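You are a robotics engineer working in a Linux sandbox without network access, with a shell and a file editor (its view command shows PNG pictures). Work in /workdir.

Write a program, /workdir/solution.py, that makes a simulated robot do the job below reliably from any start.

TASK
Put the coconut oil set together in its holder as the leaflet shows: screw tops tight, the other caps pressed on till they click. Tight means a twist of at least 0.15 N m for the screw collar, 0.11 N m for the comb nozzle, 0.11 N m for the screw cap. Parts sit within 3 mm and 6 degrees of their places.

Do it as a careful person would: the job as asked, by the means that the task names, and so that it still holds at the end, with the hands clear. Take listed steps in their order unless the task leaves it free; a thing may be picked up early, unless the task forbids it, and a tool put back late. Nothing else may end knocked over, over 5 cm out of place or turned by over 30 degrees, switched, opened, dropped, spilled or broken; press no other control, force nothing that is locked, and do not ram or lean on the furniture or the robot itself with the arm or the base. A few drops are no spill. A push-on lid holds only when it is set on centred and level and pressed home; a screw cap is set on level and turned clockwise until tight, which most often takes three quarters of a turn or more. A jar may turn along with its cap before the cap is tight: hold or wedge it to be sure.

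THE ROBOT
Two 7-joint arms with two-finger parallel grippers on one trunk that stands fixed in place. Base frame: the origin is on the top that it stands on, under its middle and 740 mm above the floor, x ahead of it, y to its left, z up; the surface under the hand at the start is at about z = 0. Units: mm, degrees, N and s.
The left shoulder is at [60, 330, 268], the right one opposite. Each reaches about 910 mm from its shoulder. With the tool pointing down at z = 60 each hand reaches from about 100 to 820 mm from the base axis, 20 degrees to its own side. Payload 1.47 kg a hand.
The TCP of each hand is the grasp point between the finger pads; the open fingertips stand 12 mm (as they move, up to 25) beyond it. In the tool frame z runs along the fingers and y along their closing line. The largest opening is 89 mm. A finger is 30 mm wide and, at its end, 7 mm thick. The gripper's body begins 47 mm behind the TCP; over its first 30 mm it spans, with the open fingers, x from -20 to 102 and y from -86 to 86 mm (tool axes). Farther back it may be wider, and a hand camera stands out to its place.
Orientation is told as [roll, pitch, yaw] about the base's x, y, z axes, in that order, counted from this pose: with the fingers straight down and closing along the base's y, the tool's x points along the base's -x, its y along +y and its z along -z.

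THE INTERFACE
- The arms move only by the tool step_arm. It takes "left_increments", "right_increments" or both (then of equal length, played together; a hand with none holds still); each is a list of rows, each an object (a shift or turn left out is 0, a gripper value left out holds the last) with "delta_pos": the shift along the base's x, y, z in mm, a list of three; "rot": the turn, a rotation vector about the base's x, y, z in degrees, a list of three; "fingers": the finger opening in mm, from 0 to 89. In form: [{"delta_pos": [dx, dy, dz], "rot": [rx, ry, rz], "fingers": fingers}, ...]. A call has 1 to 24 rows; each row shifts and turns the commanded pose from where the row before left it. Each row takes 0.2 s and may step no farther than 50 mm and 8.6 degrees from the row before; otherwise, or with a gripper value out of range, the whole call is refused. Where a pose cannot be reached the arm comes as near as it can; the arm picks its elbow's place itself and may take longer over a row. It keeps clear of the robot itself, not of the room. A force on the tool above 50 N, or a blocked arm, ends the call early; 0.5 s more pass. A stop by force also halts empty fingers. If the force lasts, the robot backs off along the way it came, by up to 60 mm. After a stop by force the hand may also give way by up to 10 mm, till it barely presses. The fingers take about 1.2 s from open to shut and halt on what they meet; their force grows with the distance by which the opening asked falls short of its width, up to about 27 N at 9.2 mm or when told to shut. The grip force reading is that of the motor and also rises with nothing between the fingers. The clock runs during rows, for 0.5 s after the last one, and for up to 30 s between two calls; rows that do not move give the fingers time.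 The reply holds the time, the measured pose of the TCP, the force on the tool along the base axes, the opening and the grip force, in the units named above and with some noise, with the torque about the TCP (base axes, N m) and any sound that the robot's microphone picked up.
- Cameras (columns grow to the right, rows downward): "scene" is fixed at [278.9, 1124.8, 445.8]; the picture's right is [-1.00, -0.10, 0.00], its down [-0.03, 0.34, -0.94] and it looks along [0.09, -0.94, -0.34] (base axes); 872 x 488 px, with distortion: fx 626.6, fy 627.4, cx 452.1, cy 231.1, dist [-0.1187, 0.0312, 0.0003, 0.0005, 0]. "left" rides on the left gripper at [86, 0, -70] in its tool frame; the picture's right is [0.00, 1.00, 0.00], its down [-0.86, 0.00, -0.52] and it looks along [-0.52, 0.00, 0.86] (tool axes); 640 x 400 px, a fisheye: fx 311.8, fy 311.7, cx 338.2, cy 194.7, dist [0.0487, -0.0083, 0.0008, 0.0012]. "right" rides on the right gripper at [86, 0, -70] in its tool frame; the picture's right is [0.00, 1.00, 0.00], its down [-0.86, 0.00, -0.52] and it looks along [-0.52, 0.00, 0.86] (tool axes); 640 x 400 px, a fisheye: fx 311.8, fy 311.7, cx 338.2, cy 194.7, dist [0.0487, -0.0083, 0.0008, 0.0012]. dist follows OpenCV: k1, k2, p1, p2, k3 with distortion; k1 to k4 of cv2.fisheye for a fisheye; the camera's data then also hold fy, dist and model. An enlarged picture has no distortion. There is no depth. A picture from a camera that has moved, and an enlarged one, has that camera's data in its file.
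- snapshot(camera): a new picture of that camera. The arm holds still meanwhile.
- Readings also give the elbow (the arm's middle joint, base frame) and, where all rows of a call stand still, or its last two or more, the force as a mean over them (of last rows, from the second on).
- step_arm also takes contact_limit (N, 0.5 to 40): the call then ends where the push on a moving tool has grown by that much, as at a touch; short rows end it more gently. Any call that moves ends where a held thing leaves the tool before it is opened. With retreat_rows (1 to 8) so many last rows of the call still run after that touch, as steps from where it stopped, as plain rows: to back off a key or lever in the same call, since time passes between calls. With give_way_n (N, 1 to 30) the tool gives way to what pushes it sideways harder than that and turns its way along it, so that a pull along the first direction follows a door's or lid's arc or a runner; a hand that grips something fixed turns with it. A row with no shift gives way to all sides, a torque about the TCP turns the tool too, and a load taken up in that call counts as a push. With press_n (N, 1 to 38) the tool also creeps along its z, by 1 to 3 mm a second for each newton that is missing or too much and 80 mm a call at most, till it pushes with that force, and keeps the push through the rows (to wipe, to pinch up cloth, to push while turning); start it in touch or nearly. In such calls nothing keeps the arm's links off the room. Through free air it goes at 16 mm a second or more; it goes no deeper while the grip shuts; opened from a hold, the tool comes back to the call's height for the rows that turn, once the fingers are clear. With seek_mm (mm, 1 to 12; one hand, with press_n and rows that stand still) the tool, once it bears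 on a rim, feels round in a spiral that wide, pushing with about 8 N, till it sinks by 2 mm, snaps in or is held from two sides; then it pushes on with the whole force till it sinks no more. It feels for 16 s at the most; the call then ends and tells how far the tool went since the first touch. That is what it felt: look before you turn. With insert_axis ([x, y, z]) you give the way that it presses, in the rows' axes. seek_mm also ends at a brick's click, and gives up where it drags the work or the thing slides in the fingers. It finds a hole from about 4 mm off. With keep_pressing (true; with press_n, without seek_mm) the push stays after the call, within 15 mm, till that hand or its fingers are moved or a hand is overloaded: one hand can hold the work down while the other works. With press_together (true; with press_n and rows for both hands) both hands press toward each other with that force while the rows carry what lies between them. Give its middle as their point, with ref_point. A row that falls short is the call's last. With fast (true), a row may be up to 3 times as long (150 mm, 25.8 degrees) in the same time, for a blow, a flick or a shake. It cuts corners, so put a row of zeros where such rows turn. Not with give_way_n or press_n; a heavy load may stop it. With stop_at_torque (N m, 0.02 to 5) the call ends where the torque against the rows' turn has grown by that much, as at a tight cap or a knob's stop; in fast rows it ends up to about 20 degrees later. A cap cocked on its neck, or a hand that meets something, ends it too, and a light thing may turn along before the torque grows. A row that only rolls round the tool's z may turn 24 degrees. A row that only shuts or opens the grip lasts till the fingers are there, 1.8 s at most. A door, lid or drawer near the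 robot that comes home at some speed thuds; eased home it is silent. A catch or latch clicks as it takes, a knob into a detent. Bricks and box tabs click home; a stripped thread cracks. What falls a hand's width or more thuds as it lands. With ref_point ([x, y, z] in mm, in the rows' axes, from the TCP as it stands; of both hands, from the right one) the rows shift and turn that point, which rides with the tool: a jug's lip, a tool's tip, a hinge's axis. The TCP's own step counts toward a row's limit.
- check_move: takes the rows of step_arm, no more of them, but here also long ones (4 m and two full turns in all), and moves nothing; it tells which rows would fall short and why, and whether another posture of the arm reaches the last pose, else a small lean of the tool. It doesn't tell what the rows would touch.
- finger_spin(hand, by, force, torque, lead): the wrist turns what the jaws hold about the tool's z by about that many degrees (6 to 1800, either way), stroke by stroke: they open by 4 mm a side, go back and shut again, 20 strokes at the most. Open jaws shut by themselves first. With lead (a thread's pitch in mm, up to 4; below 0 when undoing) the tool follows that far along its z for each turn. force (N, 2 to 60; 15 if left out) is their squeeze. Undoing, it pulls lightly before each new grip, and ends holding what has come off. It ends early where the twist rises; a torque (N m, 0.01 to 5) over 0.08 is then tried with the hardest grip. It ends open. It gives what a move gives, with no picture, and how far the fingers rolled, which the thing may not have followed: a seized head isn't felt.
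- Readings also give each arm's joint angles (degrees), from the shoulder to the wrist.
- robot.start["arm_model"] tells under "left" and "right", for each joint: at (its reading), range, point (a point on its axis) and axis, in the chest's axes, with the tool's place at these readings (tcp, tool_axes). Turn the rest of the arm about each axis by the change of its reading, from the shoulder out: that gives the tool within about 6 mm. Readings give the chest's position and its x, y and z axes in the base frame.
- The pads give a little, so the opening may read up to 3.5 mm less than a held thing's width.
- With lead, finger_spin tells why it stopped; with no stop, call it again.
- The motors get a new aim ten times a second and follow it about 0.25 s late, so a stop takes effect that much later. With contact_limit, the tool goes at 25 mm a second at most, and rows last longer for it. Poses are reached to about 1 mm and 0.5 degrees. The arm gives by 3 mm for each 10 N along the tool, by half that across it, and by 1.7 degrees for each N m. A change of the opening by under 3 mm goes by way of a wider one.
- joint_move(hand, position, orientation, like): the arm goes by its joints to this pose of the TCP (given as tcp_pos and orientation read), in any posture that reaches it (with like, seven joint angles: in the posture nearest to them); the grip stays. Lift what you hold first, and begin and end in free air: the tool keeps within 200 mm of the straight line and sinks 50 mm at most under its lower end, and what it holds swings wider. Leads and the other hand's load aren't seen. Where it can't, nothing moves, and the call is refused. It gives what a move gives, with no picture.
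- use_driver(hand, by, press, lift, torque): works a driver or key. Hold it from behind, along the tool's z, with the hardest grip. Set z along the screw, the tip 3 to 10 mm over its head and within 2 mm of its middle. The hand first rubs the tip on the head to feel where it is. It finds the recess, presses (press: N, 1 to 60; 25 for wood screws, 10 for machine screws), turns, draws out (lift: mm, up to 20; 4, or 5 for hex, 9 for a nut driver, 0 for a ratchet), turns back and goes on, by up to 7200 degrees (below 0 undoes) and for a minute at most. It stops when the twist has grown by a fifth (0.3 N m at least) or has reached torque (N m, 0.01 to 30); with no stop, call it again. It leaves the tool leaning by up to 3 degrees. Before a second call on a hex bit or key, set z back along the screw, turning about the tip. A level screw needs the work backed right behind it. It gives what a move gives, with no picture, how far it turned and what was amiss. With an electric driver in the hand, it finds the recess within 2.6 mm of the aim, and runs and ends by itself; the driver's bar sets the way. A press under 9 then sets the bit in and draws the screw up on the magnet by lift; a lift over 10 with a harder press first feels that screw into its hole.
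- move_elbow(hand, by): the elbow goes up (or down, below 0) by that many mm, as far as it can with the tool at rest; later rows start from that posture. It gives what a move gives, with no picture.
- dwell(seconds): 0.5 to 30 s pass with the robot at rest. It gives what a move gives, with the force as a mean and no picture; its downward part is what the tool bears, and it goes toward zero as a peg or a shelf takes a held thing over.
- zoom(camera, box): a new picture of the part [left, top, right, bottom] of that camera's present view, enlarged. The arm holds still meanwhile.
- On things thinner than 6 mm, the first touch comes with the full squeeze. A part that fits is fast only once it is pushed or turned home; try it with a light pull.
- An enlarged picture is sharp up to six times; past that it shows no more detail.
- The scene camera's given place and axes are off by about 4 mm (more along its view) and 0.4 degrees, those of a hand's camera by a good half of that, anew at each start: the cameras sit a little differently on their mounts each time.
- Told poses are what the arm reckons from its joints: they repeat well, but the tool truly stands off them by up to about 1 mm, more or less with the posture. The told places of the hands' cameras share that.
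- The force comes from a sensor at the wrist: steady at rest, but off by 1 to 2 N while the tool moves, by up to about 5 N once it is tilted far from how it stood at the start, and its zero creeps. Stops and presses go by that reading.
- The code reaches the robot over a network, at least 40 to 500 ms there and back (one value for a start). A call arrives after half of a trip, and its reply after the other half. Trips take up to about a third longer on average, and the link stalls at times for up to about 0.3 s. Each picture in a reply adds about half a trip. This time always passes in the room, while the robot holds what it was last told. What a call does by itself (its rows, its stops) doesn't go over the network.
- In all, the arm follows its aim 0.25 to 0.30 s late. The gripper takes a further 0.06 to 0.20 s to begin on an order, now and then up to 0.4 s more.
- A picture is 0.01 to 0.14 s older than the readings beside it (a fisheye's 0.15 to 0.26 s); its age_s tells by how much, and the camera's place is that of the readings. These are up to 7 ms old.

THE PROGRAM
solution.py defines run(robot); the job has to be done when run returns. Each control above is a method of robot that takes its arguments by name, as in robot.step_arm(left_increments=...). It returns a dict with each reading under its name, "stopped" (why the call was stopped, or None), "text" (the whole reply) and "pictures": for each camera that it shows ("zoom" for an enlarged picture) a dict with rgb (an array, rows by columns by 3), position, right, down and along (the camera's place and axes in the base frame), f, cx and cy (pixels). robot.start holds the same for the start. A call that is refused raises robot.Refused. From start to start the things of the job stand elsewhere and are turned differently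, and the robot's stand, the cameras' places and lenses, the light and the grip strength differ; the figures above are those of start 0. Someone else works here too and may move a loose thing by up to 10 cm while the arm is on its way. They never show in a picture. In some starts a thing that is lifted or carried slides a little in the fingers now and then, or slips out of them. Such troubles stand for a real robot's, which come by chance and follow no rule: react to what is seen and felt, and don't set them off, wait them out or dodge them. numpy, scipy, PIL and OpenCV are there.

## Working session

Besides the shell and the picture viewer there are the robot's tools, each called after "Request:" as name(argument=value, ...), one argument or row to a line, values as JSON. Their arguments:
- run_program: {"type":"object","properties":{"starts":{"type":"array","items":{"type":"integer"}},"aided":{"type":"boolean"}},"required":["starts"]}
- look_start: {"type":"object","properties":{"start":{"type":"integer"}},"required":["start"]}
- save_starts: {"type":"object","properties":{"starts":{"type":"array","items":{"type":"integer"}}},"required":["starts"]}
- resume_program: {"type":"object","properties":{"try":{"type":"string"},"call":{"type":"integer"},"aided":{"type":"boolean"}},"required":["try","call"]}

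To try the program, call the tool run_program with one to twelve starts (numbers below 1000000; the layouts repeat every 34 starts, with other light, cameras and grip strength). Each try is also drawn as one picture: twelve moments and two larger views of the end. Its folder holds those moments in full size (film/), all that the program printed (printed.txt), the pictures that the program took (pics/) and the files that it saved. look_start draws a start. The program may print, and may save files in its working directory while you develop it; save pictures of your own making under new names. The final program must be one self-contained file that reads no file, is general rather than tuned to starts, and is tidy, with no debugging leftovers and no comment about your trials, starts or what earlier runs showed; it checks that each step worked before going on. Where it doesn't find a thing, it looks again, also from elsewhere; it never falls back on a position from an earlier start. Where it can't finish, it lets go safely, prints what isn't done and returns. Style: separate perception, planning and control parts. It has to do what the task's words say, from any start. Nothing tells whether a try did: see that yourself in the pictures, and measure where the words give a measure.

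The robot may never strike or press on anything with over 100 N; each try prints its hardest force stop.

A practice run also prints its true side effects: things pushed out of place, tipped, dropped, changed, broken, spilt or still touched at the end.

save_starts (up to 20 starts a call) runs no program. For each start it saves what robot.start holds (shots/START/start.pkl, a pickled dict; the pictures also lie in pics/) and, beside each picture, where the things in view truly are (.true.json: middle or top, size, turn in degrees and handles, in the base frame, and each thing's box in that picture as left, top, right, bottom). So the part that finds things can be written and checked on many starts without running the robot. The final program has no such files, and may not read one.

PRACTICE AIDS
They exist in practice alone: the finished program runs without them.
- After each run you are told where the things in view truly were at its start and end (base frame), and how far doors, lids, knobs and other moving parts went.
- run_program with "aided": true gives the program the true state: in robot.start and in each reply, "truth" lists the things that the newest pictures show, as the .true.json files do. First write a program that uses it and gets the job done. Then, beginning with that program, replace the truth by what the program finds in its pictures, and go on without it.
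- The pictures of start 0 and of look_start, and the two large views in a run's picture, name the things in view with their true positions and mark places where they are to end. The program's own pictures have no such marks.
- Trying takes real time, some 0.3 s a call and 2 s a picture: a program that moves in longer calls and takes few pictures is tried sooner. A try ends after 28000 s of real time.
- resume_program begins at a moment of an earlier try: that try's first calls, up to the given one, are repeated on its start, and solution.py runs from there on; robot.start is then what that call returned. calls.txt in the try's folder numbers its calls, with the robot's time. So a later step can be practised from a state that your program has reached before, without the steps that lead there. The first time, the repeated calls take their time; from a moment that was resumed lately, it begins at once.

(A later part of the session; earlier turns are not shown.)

```bash
cd /workdir && ls && wc -l src/*
```

```text
pics
runs
shots
solution.py
src
start0
tools
view
    22 src/00_head.py
   163 src/10_geometry.py
   145 src/20_robot.py
    33 src/25_parts.py
   110 src/30_camera.py
    41 src/32_colours.py
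   109 src/34_shapes.py
    84 src/35_things.py
    86 src/36_fitting.py
   167 src/40_survey.py
   110 src/42_closeups.py
   176 src/50_planning.py
    55 src/52_world.py
   294 src/54_plans.py
    43 src/56_views.py
   106 src/60_control.py
    33 src/62_eye.py
   103 src/64_crew.py
   128 src/66_scout.py
   252 src/70_skills.py
    93 src/80_job.py
  2353 total
```

```bash
cd /workdir && cat src/00_head* src/10_geometry* src/20_robot* src/25_parts*
```

```text
"""Puts the coconut oil set together in its holder."""

import contextlib
import copy
import functools
import itertools
from typing import NamedTuple

import cv2
import numpy as np
from scipy import ndimage
from scipy.optimize import least_squares, minimize
from scipy.spatial import ConvexHull
from scipy.spatial.transform import Rotation


class Trouble(Exception):
    """A step did not work; the caller may try it again."""


class Refusal(Trouble):
    """The robot would not carry out a call, and nothing has moved."""


# ======================================================================================
# Geometry
# ======================================================================================

UP = np.array([0.0, 0.0, 1.0])
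FINGERS_DOWN = np.diag([-1.0, 1.0, -1.0])


def unit(v):
    v = np.asarray(v, float)
    return v / (np.linalg.norm(v, axis=-1, keepdims=True) + 1e-12)


def wrap(angle, period=360.0):
    return (angle + period / 2) % period - period / 2


def heading(v):
    return np.degrees(np.arctan2(v[..., 1], v[..., 0]))


def level(angle):
    """The horizontal unit vector with this heading."""
    return np.array([np.cos(np.radians(angle)), np.sin(np.radians(angle)), 0.0])


COMPASS = np.array([level(a) for a in range(0, 360, 30)])


def turn(vector):
    """The rotation matrix of a rotation vector in degrees."""
    return Rotation.from_rotvec(vector, degrees=True).as_matrix()


def turn_vector(matrix):
    return Rotation.from_matrix(matrix).as_rotvec(degrees=True)


class Pose:
    """A rigid placement; `a @ b` chains two of them, `a @ points` moves points."""

    def __init__(self, p=(0, 0, 0), R=None):
        self.p = np.array(p, float)
        self.R = np.eye(3) if R is None else np.array(R, float)

    @classmethod
    def upright(cls, p, yaw=0.0):
        return cls(p, turn(UP * yaw))

    @classmethod
    def tool(cls, p, facing, lean=0.0):
        """Fingers down with the camera towards `facing`; a lean > 0 lifts the camera."""
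        return cls(p, turn(UP * (facing + 180)) @ turn([0, lean, 0]) @ FINGERS_DOWN)

    @classmethod
    def from_reading(cls, position, orientation):
        return cls(position, Rotation.from_euler("xyz", orientation, degrees=True).as_matrix() @ FINGERS_DOWN)

    def reading(self):
        return self.p.tolist(), Rotation.from_matrix(self.R @ FINGERS_DOWN).as_euler("xyz", degrees=True).tolist()

    def __matmul__(self, other):
        if isinstance(other, Pose):
            return Pose(self.R @ other.p + self.p, self.R @ other.R)
        return np.asarray(other, float) @ self.R.T + self.p

    def inverse(self):
        return Pose(-self.R.T @ self.p, self.R.T)

    def shifted(self, by):
        return Pose(self.p + by, self.R)

    def turned(self, vector, about):
        rotation = turn(vector)
        return Pose(about + rotation @ (self.p - about), rotation @ self.R)

    @property
    def yaw(self):
        return float(heading(self.R[:, 0]))

    @property
    def lean(self):
        """Of a tool pose: by how much the camera's side is lifted."""
        return float(np.degrees(np.arcsin(np.clip(self.R[2, 0], -1, 1))))

    @property
    def tilt(self):
        return float(np.degrees(np.arccos(np.clip(self.R[2, 2], -1, 1))))


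class Box:
    """A box that stands on its pose's origin."""

    def __init__(self, pose, size, pad=0.0):
        self.half = np.array(size, float) / 2
        self.pose, self.pad = pose @ Pose(UP * self.half[2]), pad

    def distance(self, points):
        d = np.abs((points - self.pose.p) @ self.pose.R) - self.half
        return np.linalg.norm(np.maximum(d, 0), axis=-1) + np.minimum(d.max(-1), 0) - self.pad

    def outline(self):
        return self.pose @ (np.array(list(itertools.product((-1, 0, 1), repeat=3))) * self.half)


class Cylinder:
    """A cylinder round its pose's z, between two heights."""

    def __init__(self, pose, radius, low, high, pad=0.0):
        self.pose, self.radius, self.low, self.high, self.pad = pose, radius, low, high, pad

    def distance(self, points):
        local = (points - self.pose.p) @ self.pose.R
        out = np.hypot(local[..., 0], local[..., 1]) - self.radius
        over = np.maximum(self.low - local[..., 2], local[..., 2] - self.high)
        return np.hypot(np.maximum(out, 0), np.maximum(over, 0)) + np.minimum(np.maximum(out, over), 0) - self.pad

    def outline(self):
        return self.pose @ (np.linspace(UP * self.low, UP * self.high, 3)[:, None] + self.radius * COMPASS).reshape(-1, 3)


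class Capsule:
    def __init__(self, a, b, radius, pad=0.0):
        self.a, self.b, self.radius, self.pad = np.array(a, float), np.array(b, float), radius, pad

    def distance(self, points):
        return segment_distance(points, self.a, self.b) - self.radius - self.pad

    def outline(self):
        ball = unit([v for v in itertools.product((-1, 0, 1), repeat=3) if any(v)]) * self.radius
        return (np.linspace(self.a, self.b, 5)[:, None] + ball).reshape(-1, 3)


class Hull:
    """The convex hull of some corners."""

    def __init__(self, corners, pad=0.0):
        self.corners, self.pad = np.array(corners, float), pad
        self.faces = np.unique(ConvexHull(self.corners).equations.round(6), axis=0)

    def distance(self, points):
        return (points @ self.faces[:, :3].T + self.faces[:, 3]).max(-1) - self.pad

    def outline(self):
        return np.linspace(self.corners[:, None], self.corners, 5).reshape(-1, 3)


class Wall:
    """All that lies beyond a plane."""

    def __init__(self, normal, offset):
        self.normal, self.offset = normal, offset

    def distance(self, points):
        return self.offset - points @ self.normal


def segment_distance(points, a, b):
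    along, offset = b - a, points - a
    share = np.clip((offset * along).sum(-1) / ((along * along).sum(-1) + 1e-9), 0, 1)
    return np.linalg.norm(offset - share[..., None] * along, axis=-1)


# ======================================================================================
# The robot's own shape and kinematics
# ======================================================================================

HANDS = ("left", "right")
FULL_OPENING = 89.0
PALM = -48.0
FINGER_HALF_WIDTH = 15.0
SELF_GAP = 12.0
JOINT_STIFFNESS = np.array([550, 1200, 1000, 800, 500, 800, 500]) * 1000.0
TOOL_SOFTNESS = np.array([0.15, 0.15, 0.3])


def fingertip(opening):
    """How far the fingertips stand beyond the TCP; they swing on 55 mm links."""
    return float(np.sqrt(55.0 ** 2 - (opening / 2 - 9.0) ** 2) - 30.0)


@functools.lru_cache(maxsize=None)
def hand_balls(opening):
    """Balls (x, y, z, radius) that fill the gripper, in the tool frame."""
    tip, half = fingertip(opening), opening / 2
    pivot = np.array([half + 14, tip - 46])
    knuckle = np.array([np.interp(opening, [0, 40, 60, 89], [44, 62, 69, 78]),
                        np.interp(opening, [0, 40, 60, 89], [-42, -50, -57, -69])])
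    balls = []
    for side in (-1, 1):
        balls += [(x, side * (half + 3.5), tip - z, 3.5) for x in (-12, -6, 0, 6, 12) for z in (3.5, 9)]
        balls += [(x, side * (half + 7.5), tip - z, 7.5) for x in (-9, 0, 9) for z in (17, 27, 37, 46)]
        balls += [(0, side * y, z, 10) for y, z in np.linspace(pivot, knuckle, 4)[1:]]
        balls += [(0, side * (knuckle[0] + 45) / 2, (knuckle[1] - 85) / 2, 10)]
        balls += [(x, side * y, PALM - 10, 10) for x in (-14, 14) for y in (8, 25, 42)]
        balls += [(0, side * 26, -80, 28), (0, side * 20, -105, 34), (0, side * 13, -132, 38)]
        balls += [(-43, side * 7, z, 18) for z in (-96, -112)] + [(0, side * 44, -172, 14)]
    balls += [(0, 0, z, 40) for z in (-160, -190, -220, -250)] + [(93, 0, -85, 19)]
    balls += [(x, 0, z, 8) for x, z in np.linspace((42, -125), (78, -100), 4)]
    return np.array(balls, float)


def stand_solids(shoulders):
    """The mast between the arms and the arms' fixed columns."""
    mast = Pose((0, 10, 0))
    solids = [Cylinder(mast, 52, 0, 52, SELF_GAP), Cylinder(mast, 40, 0, 80, SELF_GAP),
              Box(mast.shifted([-20, 0, 76]), (194, 66, 26), SELF_GAP),
              Cylinder(mast.shifted([-80, 0, 0]), 38, 76, 114, SELF_GAP),
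              Capsule((-12, 10, 98), (-230, 10, 990), 20, SELF_GAP)]
    for x, y, _ in shoulders:
        foot = Pose((x, y, 0))
        solids += [Cylinder(foot, 49, 0, 230, SELF_GAP), Cylinder(foot, 64, 0, 12, SELF_GAP),
                   Box(foot.shifted([-75, 0, 5]), (64, 56, 38), SELF_GAP)]
    return solids


class Chain:
    """One arm's kinematics; joint angles come in batches, one posture a row."""

    def __init__(self, model, chest):
        self.at = np.array(model["at"], float)
        self.low, self.high = np.array(model["range"], float).T
        self.points = chest @ model["point"]
        self.axes = unit(model["axis"]) @ chest.R.T
        self.tool = chest @ Pose(model["tcp"], Rotation.from_matrix(np.transpose(model["tool_axes"])).as_matrix())
        self.skews = np.array([np.cross(np.eye(3), axis) for axis in self.axes])
        self.shoulder = self.points[0]
        self.sense = float(np.sign(self.axes[0, 2]))

    def forward(self, q):
        """The tool's positions and axes, and a point on and the axis of every joint."""
        angles = np.radians(np.atleast_2d(q) - self.at)[..., None, None]
        R, t = np.tile(np.eye(3), (len(angles), 1, 1)), np.zeros((len(angles), 3))
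        points, axes = [], []
        for i, skew in enumerate(self.skews):
            points.append(R @ self.points[i] + t)
            axes.append(R @ self.axes[i])
            R = R @ (np.eye(3) + np.sin(angles[:, i]) * skew + (1 - np.cos(angles[:, i])) * (skew @ skew))
            t = points[-1] - R @ self.points[i]
        return R @ self.tool.p + t, R @ self.tool.R, np.stack(points, 1), np.stack(axes, 1)

    def pose(self, q):
        p, R = self.forward(q)[:2]
        return Pose(p[0], R[0])

    def solve(self, p, R, seeds, rounds=25):
        """The postures nearest to the seeds that bring the tool to p and R, and which do."""
        q = np.array(np.atleast_2d(seeds), float)
        for done in range(rounds + 1):
            at, axes_now, points, axes = self.forward(q)
            miss = np.c_[(p - at) / 300, Rotation.from_matrix(R @ axes_now.transpose(0, 2, 1)).as_rotvec()]
            reached = np.linalg.norm(miss, axis=1) < 1e-3
            if done == rounds or reached.all():
                return q, reached
            J = np.concatenate([np.cross(axes, at[:, None] - points) / 300, axes], 2)
            step = np.degrees(J @ np.linalg.solve(J.transpose(0, 2, 1) @ J + 2e-4 * np.eye(6), miss[..., None]))[..., 0]
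            q = np.clip(q + step * np.minimum(1, 20 / (np.abs(step).max(1, keepdims=True) + 1e-9)),
                        self.low + 4, self.high - 4)

    def give(self, q, force):
        """How far a force on the tool shifts (mm) and turns (degrees) it."""
        at, R, points, axes = (v[0] for v in self.forward(q))
        levers = np.cross(axes, at - points)
        bends = levers @ force / JOINT_STIFFNESS
        return bends @ levers + R @ (force @ R * TOOL_SOFTNESS), np.degrees(bends @ axes)

    def seed(self, pose, swing=0.0):
        """A first guess with the elbow up, or swung to one side."""
        wrist = pose.p - 247 * pose.R[:, 2] - self.shoulder
        azimuth = heading(wrist)
        outward, rise = np.hypot(*wrist[:2]) - 76, wrist[2]
        span = np.clip(np.hypot(outward, rise), 150, 640)
        lean = 90 - np.degrees(np.arctan2(rise, outward) + np.arccos((298 ** 2 + span ** 2 - 351 ** 2) / (596 * span)))
        bend = 180 - np.degrees(np.arccos((298 ** 2 + 351 ** 2 - span ** 2) / (596 * 351)))
        q = np.array([0, lean - 10, 0, min(bend + 23, 176), 0, 167 - lean - bend, 0], float)
        facing = heading(np.cross(pose.R[:, 1], -UP))
        q[[0, 2, 6]] = self.sense * np.array([wrap(azimuth + swing), -swing, -wrap(facing - azimuth)])
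        return np.clip(q, self.low + 4, self.high - 4)

    def links(self, q):
        """The tool's positions and axes, and the links as capsules (ends, ends, radii), shoulder first."""
        p, R, points, axes = self.forward(q)
        shoulder, elbow, wrist = points[:, 0], points[:, 3], points[:, 4]
        side, hinge, nod = self.sense * axes[:, 1], self.sense * axes[:, 3], axes[:, 5]
        upper, fore = unit(points[:, 2] - shoulder), axes[:, 4]
        fore = fore * np.sign(((wrist - elbow) * fore).sum(1, keepdims=True))
        corners = [shoulder - 16 * side, shoulder + 65 * side, shoulder + 65 * side + 110 * upper,
                   shoulder + 110 * upper, shoulder + 200 * upper - 15 * hinge, elbow + 8 * hinge,
                   elbow - 80 * hinge, wrist - 270 * fore - 10 * hinge, wrist - 130 * fore, wrist - 28 * nod,
                   wrist + 28 * nod, p - 247 * R[:, :, 2]]
        radii = np.array([52, 52, 50, 48, 48, 48, 50, 44, 44, 43, 41], float)
        corners = np.stack(corners, 1)
        return p, R, (corners[:, :-1], corners[:, 1:], radii)

    def link_solids(self, q):
        starts, ends, radii = self.links(q)[2]
        return [Capsule(a, b, r, SELF_GAP) for a, b, r in zip(starts[0], ends[0], radii)]

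    def solids(self, q, opening):
        """The whole arm in one posture, as an obstacle."""
        tool = self.pose(q)
        wide = max(52.0, opening / 2 + 45)
        hand = [((0, 0, -247), (0, 0, -80), 54), ((40, 0, -125), (93, 0, -85), 20), ((0, 0, -80), (0, 0, 10), 25),
                ((0, 25 - wide, -55), (0, wide - 25, -55), 28)]
        hand += [((0, y, -40), (0, y, 10), 18) for y in (-opening / 2 - 7, opening / 2 + 7)]
        return self.link_solids(q) + [Capsule(tool @ a, tool @ b, r, SELF_GAP) for a, b, r in hand]


# ======================================================================================
# The set
# ======================================================================================

class Part(NamedTuple):
    """One part of the set. Heights count from a part's foot, along its axis."""

    title: str
    onto: str           # what it is fitted to
    how: str            # "set", "press" or "screw"
    seat: float         # the height of its foot over that thing's foot when it is home
    travel: float       # how far above its seat it may first bear, once it has found its way
    width: float        # between the fingers
    reach: float        # the height that the fingertips go down to
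    waist: float        # the height at which it is gripped when it lies
    twist: float = 0.0  # what counts as tight, in N m


PARTS = {
    "brown": Part("brown bottle", "holder", "set", 8, 2.5, 42, 48, 42),
    "white": Part("white bottle", "holder", "set", 8, 2.5, 36, 55, 52),
    "blue": Part("blue bottle", "holder", "set", 8, 2.5, 28, 36, 38),
    "pump": Part("pump", "brown", "set", 29.7, 2.5, 12, 62.5, 66),
    "roller": Part("roller ball insert", "blue", "press", 66, 3.5, 15, 7.5, 11),
    "cap": Part("screw cap", "blue", "screw", 60.3, 9.0, 23, 8, 21, 0.11),
    "collar": Part("screw collar", "brown", "screw", 76.5, 9.0, 27, 3, 9, 0.15),
    "nozzle": Part("comb nozzle", "white", "screw", 87, 9.0, 27, 4, 8, 0.11),
    "tip": Part("tip cap", "nozzle", "press", 62, 4.0, 13, 3, 11),
    "button": Part("pump button", "pump", "press", 75.5, 4.0, 16, 3, 11),
    "hood": Part("pump hood", "collar", "press", 15.5, 3.0, 26, 12, 25),
}
```

```bash
cd /workdir && cat src/50_planning* src/52_world*
```

```text
# ======================================================================================
# Planning
# ======================================================================================

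TRAVEL_GAP = 18.0
INWARD_LIMIT = 70.0
LINK_SHARES = ((0, 0.0), (0, 1.0), (1, 0.5), (2, 0.0), (2, 0.5), (3, 0.0), (3, 0.5), (4, 0.0), (4, 0.5), (5, 0.0),
               (5, 0.5), (6, 0.0), (6, 0.5), (7, 0.0), (7, 0.33), (7, 0.67), (8, 0.0), (8, 0.33), (8, 0.67),
               (9, 0.0), (9, 1.0), (10, 0.5))


class Body:
    """One arm with its fingers at some opening and perhaps a load, among obstacles."""

    def __init__(self, chain, solids, opening, load=None):
        self.chain, self.solids = chain, solids
        self.balls = hand_balls(float(round(opening)))
        self.own = len(self.balls)
        if load is not None:
            self.balls = np.vstack([self.balls, load])
        self.link, self.share = np.array(LINK_SHARES).T
        self.link = self.link.astype(int)

    def hand_gap(self, p, R):
        """The room round the hand alone, for many tool poses."""
        centres = np.einsum("nij,mj->nmi", R, self.balls[:, :3]) + p[:, None]
        radii = self.balls[:, 3]
        over_table = centres[..., 2] - radii + np.where(radii < 8, 22.0, -4.0)
        over_table[:, self.own:] = (centres[..., 2] - radii)[:, self.own:]
        return np.minimum(over_table.min(1), self._least(centres, radii, self.solids))

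    def _spheres(self, q):
        """The tool's positions and axes, the links as capsules, and spheres (centres, radii) that fill the links."""
        p, R, (starts, ends, radii) = self.chain.links(q)
        centres = starts[:, self.link] + self.share[:, None] * (ends - starts)[:, self.link]
        return p, R, (starts, ends, radii), (centres, radii[self.link])

    def gap_to(self, q, solids):
        """The least distance between the arm and these solids, for many postures."""
        p, R, _, (centres, sizes) = self._spheres(q)
        hand = np.einsum("nij,mj->nmi", R, self.balls[:, :3]) + p[:, None]
        return self._least(np.concatenate([centres, hand], 1), np.r_[sizes, self.balls[:, 3]], solids)

    def gap(self, q):
        """The least distance between the arm and anything else, for many postures."""
        p, R, (starts, ends, radii), (centres, sizes) = self._spheres(q)
        others = [s for s in self.solids if s.distance(self.chain.shoulder - 100 * UP) > 0]
        gap = np.minimum(self.hand_gap(p, R), (centres[..., 2] - sizes).min(1) - 20)
        gap = np.minimum(gap, self._least(centres[:, self.link < 4], sizes[self.link < 4], others))
        gap = np.minimum(gap, self._least(centres[:, self.link >= 4], sizes[self.link >= 4], self.solids))
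        big = self.balls[self.balls[:, 3] >= 7]
        far = np.concatenate([centres[:, self.link >= 8], np.einsum("nij,mj->nmi", R, big[:, :3]) + p[:, None]], 1)
        far_sizes = np.r_[sizes[self.link >= 8], big[:, 3]]
        for i in range(5):
            apart = segment_distance(far, starts[:, i, None], ends[:, i, None]) - far_sizes - radii[i] - SELF_GAP
            gap = np.minimum(gap, apart.min(1))
        return gap

    @staticmethod
    def _least(centres, radii, solids, enough=60.0):
        middle = centres.mean(1)
        reach = (np.linalg.norm(centres - middle[:, None], axis=2) + radii).max(1)
        gap = np.full(len(centres), enough)
        for solid in solids:
            near = solid.distance(middle) - reach < gap
            if near.any():
                gap[near] = np.minimum(gap[near], (solid.distance(centres[near]) - radii).min(1))
        return gap

    def follow(self, tracks, swings=(0,), start=None):
        """Tries every track of tool poses, with the elbow swung in several ways or from one posture.

        Returns (score, gap, track's index, postures), best first, of those that can be followed.
        """
        p = np.array([[pose.p for pose in track] for track in tracks])
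        R = np.array([[pose.R for pose in track] for track in tracks])
        room = self.hand_gap(p.reshape(-1, 3), R.reshape(-1, 3, 3)).reshape(len(tracks), -1).min(1)
        tries = [(i, swing) for i in np.flatnonzero(room > 0) for swing in swings]
        if not tries:
            return []
        index, swing = np.array(tries).T
        q = np.array([self.chain.seed(tracks[i][0], s) if start is None else start for i, s in tries])
        alive, gap, postures = np.arange(len(q)), np.full(len(q), np.inf), np.zeros((len(q), p.shape[1], 7))
        for k in range(p.shape[1]):
            postures[alive, k], reached = self.chain.solve(p[index[alive], k], R[index[alive], k], q[alive])
            alive = alive[reached & ((k == 0) | (np.abs(postures[alive, k] - q[alive]).max(1) < 50))]
            if not len(alive):
                return []
            q = postures[:, k]
            gap[alive] = np.minimum(gap[alive], self.gap(q[alive]))
            alive = alive[gap[alive] > 0]
            if not len(alive):
                return []
        slack = np.minimum(postures - self.chain.low, self.chain.high - postures).min(1)
        strain = np.maximum(0, [15, 10, 15, 8, 15, 15, 45] - slack).sum(1) + np.maximum(0, 45 - postures[:, :, 3].min(1))
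        strain += 0.5 * np.maximum(0, postures[:, :, 0].max(1) - INWARD_LIMIT)
        score = np.minimum(gap, 25) - 0.4 * strain - 0.1 * np.abs(swing) - 0.01 * np.abs(postures[:, 0, 6])
        return sorted(((score[i], gap[i], index[i], postures[i]) for i in alive), key=lambda option: -option[0])


class Router:
    """Finds a way between two postures by growing a tree from each; `up` (tool frame) is to stay upright."""

    def __init__(self, body, start, goal, up=None):
        self.body, self.chain, self.up = body, body.chain, up
        self.ends = np.array([start, goal], float)
        self.end_gaps = body.gap(self.ends) - 2
        self.need = TRAVEL_GAP

    @staticmethod
    def _apart(a, b):
        return np.linalg.norm((a - b) * [1, 1, 0.6, 0.7, 0.4, 0.3, 0.25], axis=-1)

    def _sweep(self, a, b):
        """Postures close enough together to stand for the joint motion from a to b."""
        p, R = self.chain.forward(np.linspace(a, b, 7))[:2]
        marks = np.stack([p, p - 250 * R[:, :, 2], p + 100 * R[:, :, 0]])
        length = max(np.linalg.norm(np.diff(marks, axis=1), axis=2).sum(1).max(), 3 * np.abs(b - a)[:3].max())
        return np.linspace(a, b, int(length / 14) + 3)

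    def _allowed(self, q):
        need = np.minimum((self.end_gaps + 0.1 * self._apart(q[:, None], self.ends)).min(1), self.need)
        upright = self.up is None or (self.chain.forward(q)[1] @ self.up)[:, 2] > 0.9
        return (self.body.gap(q) >= need) & upright

    def _advance(self, starts, goals):
        """How far the arm gets from each start towards its goal: the posture, and the share of the way."""
        sweeps = [self._sweep(a, b) for a, b in zip(starts, goals)]
        allowed = np.split(self._allowed(np.vstack(sweeps)), np.cumsum([len(sweep) for sweep in sweeps]))
        steps = [len(ok) - 1 if ok.all() else max(np.argmin(ok) - 2, 0) for ok in allowed[:-1]]
        return [(sweep[k], k / (len(sweep) - 1)) for sweep, k in zip(sweeps, steps)]

    def _detours(self, count=900):
        """Free postures round the straight way, at first near it and then ever farther off."""
        chance, wide = np.random.default_rng(0), np.linspace(0.1, 1.2, count)[:, None]
        shares = np.clip(chance.uniform(-0.2, 1.2, count), 0, 1)
        seeds = self.ends[0] + np.outer(shares, self.ends[1] - self.ends[0])
        seeds += wide * chance.uniform(-1, 1, (count, 7)) * [50, 40, 50, 50, 0, 0, 140]
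        p, R = self.chain.forward(seeds)[:2]
        p[:, 2] = np.maximum(p[:, 2], 170) + chance.uniform(0, 120, count)
        leans = np.interp(shares, [0, 1], [self.chain.pose(q).lean for q in self.ends])
        R = np.array([Pose.tool(UP, facing, lean).R for facing, lean in zip(heading(np.cross(R[:, :, 1], -UP)), leans)])
        q, reached = self.chain.solve(p, R, seeds, 12)
        return q[reached][self._allowed(q[reached])]

    def _grow(self, tree, goals):
        """Adds branches, each a path from the root, towards the goals; returns them with the shares of the way."""
        tips = np.array([branch[-1] for branch in tree])
        stems = [tree[np.argmin(self._apart(tips, goal))] for goal in goals]
        grown = [(stem + [q], share) for stem, (q, share) in zip(stems, self._advance([stem[-1] for stem in stems], goals))]
        tree += [branch for branch, share in grown if share > 0]
        return grown

    def _shortened(self, path):
        if len(path) < 2:
            return []
        shares = [share for _, share in self._advance([path[0]] * len(path[1:]), path[1:])]
        farthest = 1 + max((k for k, share in enumerate(shares) if share == 1), default=0)
        return [path[farthest]] + self._shortened(path[farthest:])

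    def route(self):
        """The postures to pass through, or None."""
        if self._advance(self.ends[:1], self.ends[1:])[0][1] == 1:
            return list(self.ends[1:])
        trees, detours = [[[end]] for end in self.ends], self._detours()
        for k, first in enumerate(range(0, len(detours), 8)):
            self.need = max(TRAVEL_GAP - 0.4 * k, 6.0)
            grown = [branch for branch, _ in self._grow(trees[k % 2], detours[first:first + 8])]
            joined = self._grow(trees[1 - k % 2], [branch[-1] for branch in grown])
            paths = [one + other[-2::-1] for one, (other, share) in zip(grown, joined) if share == 1]
            if paths:
                path = min(paths, key=lambda path: self._apart(np.array(path[1:]), np.array(path[:-1])).sum())
                return self._shortened(path[::-1] if k % 2 else path)
        return None


class World:
    """Where the things are, as far as they have been found."""

    def __init__(self, table):
        self.table = table
        self.places, self.lost_near = {}, {}

    def covers(self, skip=()):
        return [(SHAPES[name], pose) for name, pose in self.places.items() if name not in skip]

    def solids(self, skip=()):
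        """All that an arm has to keep clear of, besides the robot."""
        return self.table.walls() + [piece.solid(pose, 6.0 if name == "leaflet" else 1.0) for name, pose in self.places.items()
                                     if name not in skip for piece in SHAPES[name].pieces]

    def blanket(self):
        """A layer over the table in which a thing may stand that has not been seen there."""
        return Wall(-UP, -100.0 if "leaflet" in self.places else -280.0)

    def seat(self, name):
        """The pose of a part that is home."""
        part = PARTS[name]
        return self.places[part.onto] @ Pose((POCKETS.get(name, (0,))[0], 0, part.seat))

    def is_over_its_seat(self, name):
        if not {name, PARTS[name].onto} <= self.places.keys():
            return False
        offset = self.places[name].p - self.seat(name).p
        return np.hypot(*offset[:2]) < 5 and -4 < offset[2] < 16 and self.places[name].tilt < 20

    def in_line_with(self, point):
        """The parts whose feet lie straight above or below a point."""
        return [name for name, pose in self.places.items() if name in PARTS and np.linalg.norm((pose.p - point)[:2]) < 8]

    def top(self, names):
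        return max((self.places[name] @ SHAPES[name].corners)[:, 2].max() for name in names)

    def borne_by(self, name):
        """The parts that stand in or on a thing, and those that stand on them."""
        borne = [other for other, part in PARTS.items() if part.onto == name and self.is_over_its_seat(other)]
        return borne + [further for other in borne for further in self.borne_by(other)]

    def move(self, name, pose):
        """Notes a thing's new place; what it bears goes with it."""
        if name in self.places:
            change = pose @ self.places[name].inverse()
            self.places.update({other: change @ self.places[other] for other in self.borne_by(name)})
        self.places[name] = pose

    def lose(self, name, near):
        """Notes that a thing is not where it was thought to be."""
        self.places.pop(name, None)
        self.lost_near[name] = near
```

```bash
cd /workdir && cat src/54_plans*
```

```text
SWINGS = (0, -30, 30, -60, 60)
SPARE_OPENING = 14.0
ROLL_LIMIT = 152.0
TRAVEL_HEIGHT = 122.0
HOVER = {"roller": 22.0, "nozzle": 20.0}
LEANS = (0, -15, 15, -30, 30, 45, -45, 60, 70)
GOOD_SCORE = 3.0


class Move(NamedTuple):
    """A way to a tool pose: from a height at which the arm may travel to a hover, and on in a straight line."""

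    hand: str
    high: Pose
    hover: Pose
    goal: Pose
    postures: np.ndarray
    score: float


class Leg(NamedTuple):
    """How a part is picked up, and where it is then set down on the table unless it goes to its seat."""

    pick: Move
    spot: np.ndarray | None
    score: float


def other_hand(hand):
    return HANDS[1 - HANDS.index(hand)]


def regrip_opening(name):
    return 50.0 if name == "nozzle" else PARTS[name].width + 10


def grips(name, opening):
    return -4.0 < opening - PARTS[name].width < 2.0


def is_upright(pose):
    return pose.tilt < 20


def is_inverted(pose):
    return pose.tilt > 160


def is_lying(pose):
    return not (is_upright(pose) or is_inverted(pose))


def bearing(pose):
    """How a part is turned on the table."""
    return heading(pose.R[:, 2]) if is_lying(pose) else pose.yaw


def clear_of_comb(comb, most):
    """How far back, at `most`, the fingers should turn so as not to shut on a comb that is turned by `comb` against them."""
    angles = np.arange(0, most + 1, 3.0)
    askew = np.abs(wrap(angles - comb, 180))
    return angles[np.argmax(np.where(askew < 26, angles - 2 * askew, -100))]


def lowest(name, pose):
    return (pose @ SHAPES[name].corners)[:, 2].min()


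def grasp(name, pose, facing, lean):
    """The tool pose that grips a part, reckoned from the fingertips' lower corner."""
    part = PARTS[name]
    tool = Pose.tool((0, 0, 0), facing, lean)
    side = -np.sign(lean) or 1.0
    if not is_lying(pose):
        foot = pose @ (0, 0, part.reach if is_upright(pose) else SHAPES[name].height - 3)
        corner = foot + side * level(facing) * FINGER_HALF_WIDTH * max(0.0, 1 - abs(lean) / 45)
    else:
        corner = pose @ (0, 0, part.waist)
        corner[2] = max(1.0, corner[2] - 14)
    return tool.shifted(corner - tool @ (side * FINGER_HALF_WIDTH, 0, fingertip(part.width)))


def centred(name, grip):
    """A part's pose in the tool frame once the fingers have pushed it to their middle and turned it square."""
    if name in POCKETS:
        side = max((sign * grip.R[:, k] for k in (0, 1) for sign in (-1, 1)), key=lambda axis: axis[1])
        grip = grip.turned(np.degrees(np.cross(side, (0, 1, 0))), grip @ (0, 0, PARTS[name].waist))
    return grip.shifted([0, -(grip @ (0, 0, PARTS[name].waist))[1], 0])


def facings(name, pose, lean):
    """The headings that the camera may have in a grasp; a lying part is gripped so that it can be raised."""
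    if is_lying(pose):
        return np.array([bearing(pose) + 180 * (lean > 0)])
    if name == "nozzle":
        return pose.yaw + np.add.outer([0, 180], [0, -13, 13, -26, 26]).ravel()
    return pose.yaw + np.arange(0, 360, 90 if name in POCKETS else 15)


def load_balls(name, grip):
    """Balls (x, y, z, radius) that fill a held part, in the tool frame."""
    corners = SHAPES[name].corners
    radius = np.hypot(corners[:, 0], corners[:, 1]).max()
    heights = np.linspace(radius / 2, SHAPES[name].height - radius / 2, 5)
    return np.c_[grip @ np.outer(heights, UP), np.full(5, radius)]


def lowest_finger_point(tool, opening):
    return (tool @ [(x, 0, fingertip(opening)) for x in (-FINGER_HALF_WIDTH, FINGER_HALF_WIDTH)])[:, 2].min()


def between(a, b):
    return Pose((a.p + b.p) / 2, a.R)


def best_of(options):
    return max(filter(None, options), key=lambda option: option.score, default=None)


def first_good(options):
    """The first option that is good enough, or else the best."""
    poor = []
    for option in filter(None, options):
        if option.score > GOOD_SCORE:
            return option
        poor.append(option)
    return best_of(poor)


class Planner:
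    """Chooses hands, grasps and postures. The hand that is not at work waits in one of its resting postures."""

    def __init__(self, world, chains):
        self.world, self.chains = world, chains
        self.stand = stand_solids([chain.shoulder for chain in chains.values()])
        self.rests = {hand: self._rests(hand) for hand in HANDS}

    def body(self, hand, opening, skip=(), load=None, others=(), travelling=False):
        """The arm among its obstacles; of the other arm, only the shoulder counts unless `others` are given."""
        shoulder = self.chains[other_hand(hand)].shoulder
        solids = self.world.solids(skip) + self.stand + (list(others) or [Capsule(shoulder, shoulder + 60 * UP, 52, SELF_GAP)])
        return Body(self.chains[hand], solids + [self.world.blanket()] * travelling, opening, load)

    def _rests(self, hand):
        """Postures with the hand high up round its own shoulder, each with the arm's solids."""
        chain, rests = self.chains[hand], []
        body = Body(chain, self.world.table.walls() + self.stand + [Wall(-UP, -290.0)], FULL_OPENING)
        for azimuth in range(int(INWARD_LIMIT), -150, -20):
            a = chain.sense * azimuth
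            found = body.follow([[Pose.tool(chain.shoulder + reach * level(a) + UP * rise, a)]
                                 for reach, rise in ((230, 170), (410, 110))])
            found = [q[0] for _, gap, _, q in found if gap > 25]
            if rests and not found:
                break
            rests += found
        return [(q, chain.solids(q, FULL_OPENING)) for q in rests]

    def room(self, hand, postures, solids):
        """How far these postures of an arm stay from the solids."""
        return Body(self.chains[hand], [], FULL_OPENING).gap_to(np.atleast_2d(postures), solids).min()

    def rests_for(self, hand, postures, now, way=None):
        """The other arm's resting postures that leave room for these postures, and best for the way there too."""
        way = postures if way is None else way
        rated = [(0.1 * np.abs(q - now)[:4].sum() - min(self.room(hand, way, solids), 60), q)
                 for q, solids in self.rests[other_hand(hand)] if self.room(hand, postures, solids) > 0]
        return [q for _, q in sorted(rated, key=lambda entry: entry[0])]

    def _best(self, hand, body, hovers, goals, rise, bonus=0.0):
        """The best of the ways to these goals; `rise` is how far over its goal a way has to begin."""
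        options = body.follow([[hover, between(hover, goal), goal] for hover, goal in zip(hovers, goals)], SWINGS)
        bonus = np.broadcast_to(bonus, len(goals))
        options.sort(key=lambda option: -option[0] - bonus[option[2]])
        asides = [np.zeros(3)] + [80 * level(a) for a in range(0, 360, 45)]
        for score, _, i, postures in options[:10]:
            hover, goal = hovers[i], goals[i]
            highs = [hover.shifted(aside + UP * max(goal.p[2] + rise - hover.p[2], 0)) for aside in asides]
            ups = body.follow([[between(hover, high), high] for high in highs], start=postures[0])
            if ups:
                up_score, _, k, up = max(ups, key=lambda option: min(option[0], score) - 8 * (option[2] > 0))
                postures = np.vstack([up[::-1], postures])
                if any(self.room(hand, postures, solids) > 0 for _, solids in self.rests[other_hand(hand)]):
                    return Move(hand, highs[k], hover, goal, postures, min(score, up_score + 5) + bonus[i])
        return None

    def pick(self, hand, name, pose, lean=0.0):
        """The best way to take hold of a part, or None."""
        opening = PARTS[name].width + SPARE_OPENING
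        goals = [grasp(name, pose, facing, lean) for facing in facings(name, pose, lean)]
        depth = (pose @ SHAPES[name].corners)[:, 2].max() + 20 - lowest_finger_point(goals[0], opening)
        if name == "pump" and is_upright(pose):
            hovers = [goal.shifted(UP * 66) for goal in goals]
        else:
            hovers = [goal.shifted(-goal.R[:, 2] * depth) for goal in goals]
        body = self.body(hand, opening, [name] + self.world.in_line_with(pose.p))
        askew = np.abs(wrap(facings(name, pose, lean) - pose.yaw, 180)) if name == "nozzle" and is_upright(pose) else 0
        return self._best(hand, body, hovers, goals, TRAVEL_HEIGHT - lowest(name, pose), -0.1 * askew)

    def put(self, hand, name, grip, places, clear, skip=()):
        """The best way to bring a held part down into one of these poses from above the height `clear`, or None."""
        goals = [place @ grip.inverse() for place in places]
        low = lowest(name, places[0])
        body = self.body(hand, PARTS[name].width + SPARE_OPENING, [name, *skip])
        return self._best(hand, body, [goal.shifted(UP * (clear - low)) for goal in goals], goals, TRAVEL_HEIGHT - low)

    def fit(self, hand, name, grip):
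        """The best way to bring a held part down to its seat, or None."""
        seat = self.world.seat(name)
        stack = [other for other in self.world.in_line_with(seat.p) if other != name]
        clear = self.world.top(stack + ["holder"]) + HOVER.get(name, 14.0)
        places = [Pose.upright(seat.p, seat.yaw + yaw) for yaw in range(0, 360, 90 if name in POCKETS else 15)]
        if PARTS[name].how != "screw":
            return self.put(hand, name, grip, places, clear, stack)
        moves = [self.put(hand, name, grip, places[k:k + 6], clear, stack) for k in range(0, len(places), 6)]
        return best_of(self._wound_back(move, name) for move in moves if move)

    def set_down(self, hand, name, grip, spot):
        """The best way to stand a held part on the table, or to lay it there if it cannot be stood up in one go."""
        attitude = np.eye(3)
        if grip.R[2, 2] > 0.3:
            attitude = turn([0, 90, 0]) @ turn(UP * -heading(np.cross(grip.R[1], UP)))
        places = [Pose(spot, turn(UP * yaw) @ attitude) for yaw in range(0, 360, 30)]
        fingers = lowest_finger_point(places[0] @ grip.inverse(), PARTS[name].width)
        lift = max(-lowest(name, places[0]), 1.0 - fingers)
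        return self.put(hand, name, grip, [place.shifted(UP * lift) for place in places], lift + 35)

    def leg(self, name):
        """The next leg of a part's way to its seat, or None."""
        pose, upright = self.world.places[name], Pose()
        leans = LEANS[:1] if PARTS[name].how == "screw" else LEANS[:5]
        fits = functools.cache(lambda hand, lean: self.fit(hand, name, grasp(name, upright, 0, lean).inverse()))
        picks = functools.cache(lambda hand, lean: self.pick(hand, name, pose, lean))

        def direct(hand, lean):
            if is_upright(pose) and fits(hand, lean) and picks(hand, lean):
                return Leg(picks(hand, lean), None, min(fits(hand, lean).score, picks(hand, lean).score))
            return None

        def options():
            for lean in leans:
                yield best_of(direct(hand, lean) for hand in HANDS)
                fit = best_of(fits(hand, lean) for hand in HANDS)
                if fit and name != "pump" and not (direct(fit.hand, lean) and fit.score <= picks(fit.hand, lean).score):
                    yield self._relay(name, picks, fit, lean)

        return first_good(options())

    def _relay(self, name, picks, fit, fit_lean):
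        """A leg to a free spot from which the hand that can fit the part can pick it up."""
        pose = self.world.places[name]
        leans = LEANS if is_upright(pose) else (50, 60, -45, 40, 70, -55)
        pick = first_good(best_of(picks(hand, lean) for hand in HANDS) for lean in leans)
        if not pick:
            return None
        for spot in self.free_spots(name, pose.p, pick.hand, fit.hand)[:6]:
            moves = [self.set_down(pick.hand, name, pick.goal.inverse() @ pose, spot),
                     self.pick(fit.hand, name, Pose(spot), fit_lean)]
            if all(moves) and min(move.score for move in moves) > GOOD_SCORE:
                return Leg(pick, spot, min(pick.score, fit.score) - 0.5)
        return None

    def free_spots(self, name, near, *hands):
        """Clear places on the table that suit these hands, the best first."""
        cells = self.world.table.cells[::12, ::12].reshape(-1, 3)
        solids = self.world.solids([name]) + self.stand
        room = np.min([solid.distance(cells + UP * z) for solid in solids for z in (10, 90)], 0)
        room = np.minimum(room, self.world.table.margin(cells) - 40)
        offsets = [(cells - self.chains[hand].shoulder)[:, :2] for hand in hands]
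        strain = sum(np.abs(np.linalg.norm(v, axis=1) - 420) + 10 * np.maximum(np.abs(heading(v)) - INWARD_LIMIT, 0) for v in offsets)
        cost = strain / len(hands) + 0.1 * np.linalg.norm(cells - near, axis=1) - 2 * np.minimum(room, 130)
        return [cells[i] for i in np.argsort(cost) if room[i] > 50]

    def roll_range(self, hand, name, q, others=()):
        """How far the wrist can turn clockwise, and how far back, with the fingers open for a new grip."""
        chain = self.chains[hand]
        body = self.body(hand, regrip_opening(name), self.world.in_line_with(chain.pose(q).p) + [name], others=others)
        sign = -np.sign(chain.forward(q)[3][0, 6, 2])
        ranges = []
        for direction in (sign, -sign):
            rolls = np.arange(0, ROLL_LIMIT - direction * q[6], 6.0)
            free = body.gap(q + np.outer(direction * rolls, np.eye(7)[6])) > 4 if len(rolls) else []
            ranges.append(6.0 * max(np.cumprod(free).sum() - 1, 0))
        return ranges

    def _wound_back(self, move, name):
        """The same move with the wrist turned back as far as it can, to leave room for screwing."""
        ahead, back = np.min([self.roll_range(move.hand, name, q) for q in move.postures[[0, 2, -1]]], 0)
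        spare = max(back - 12, 0)
        high, hover, goal = (pose.turned(UP * spare, pose.p) for pose in (move.high, move.hover, move.goal))
        roll = np.eye(7)[6] * np.sign(self.chains[move.hand].forward(move.postures[0])[3][0, 6, 2])
        postures = np.vstack([move.postures + spare * roll, move.postures[-1] - np.outer(np.linspace(-back, ahead, 7), roll)])
        return Move(move.hand, high, hover, goal, postures, move.score + 0.1 * min(ahead + back - 200, 40))
```

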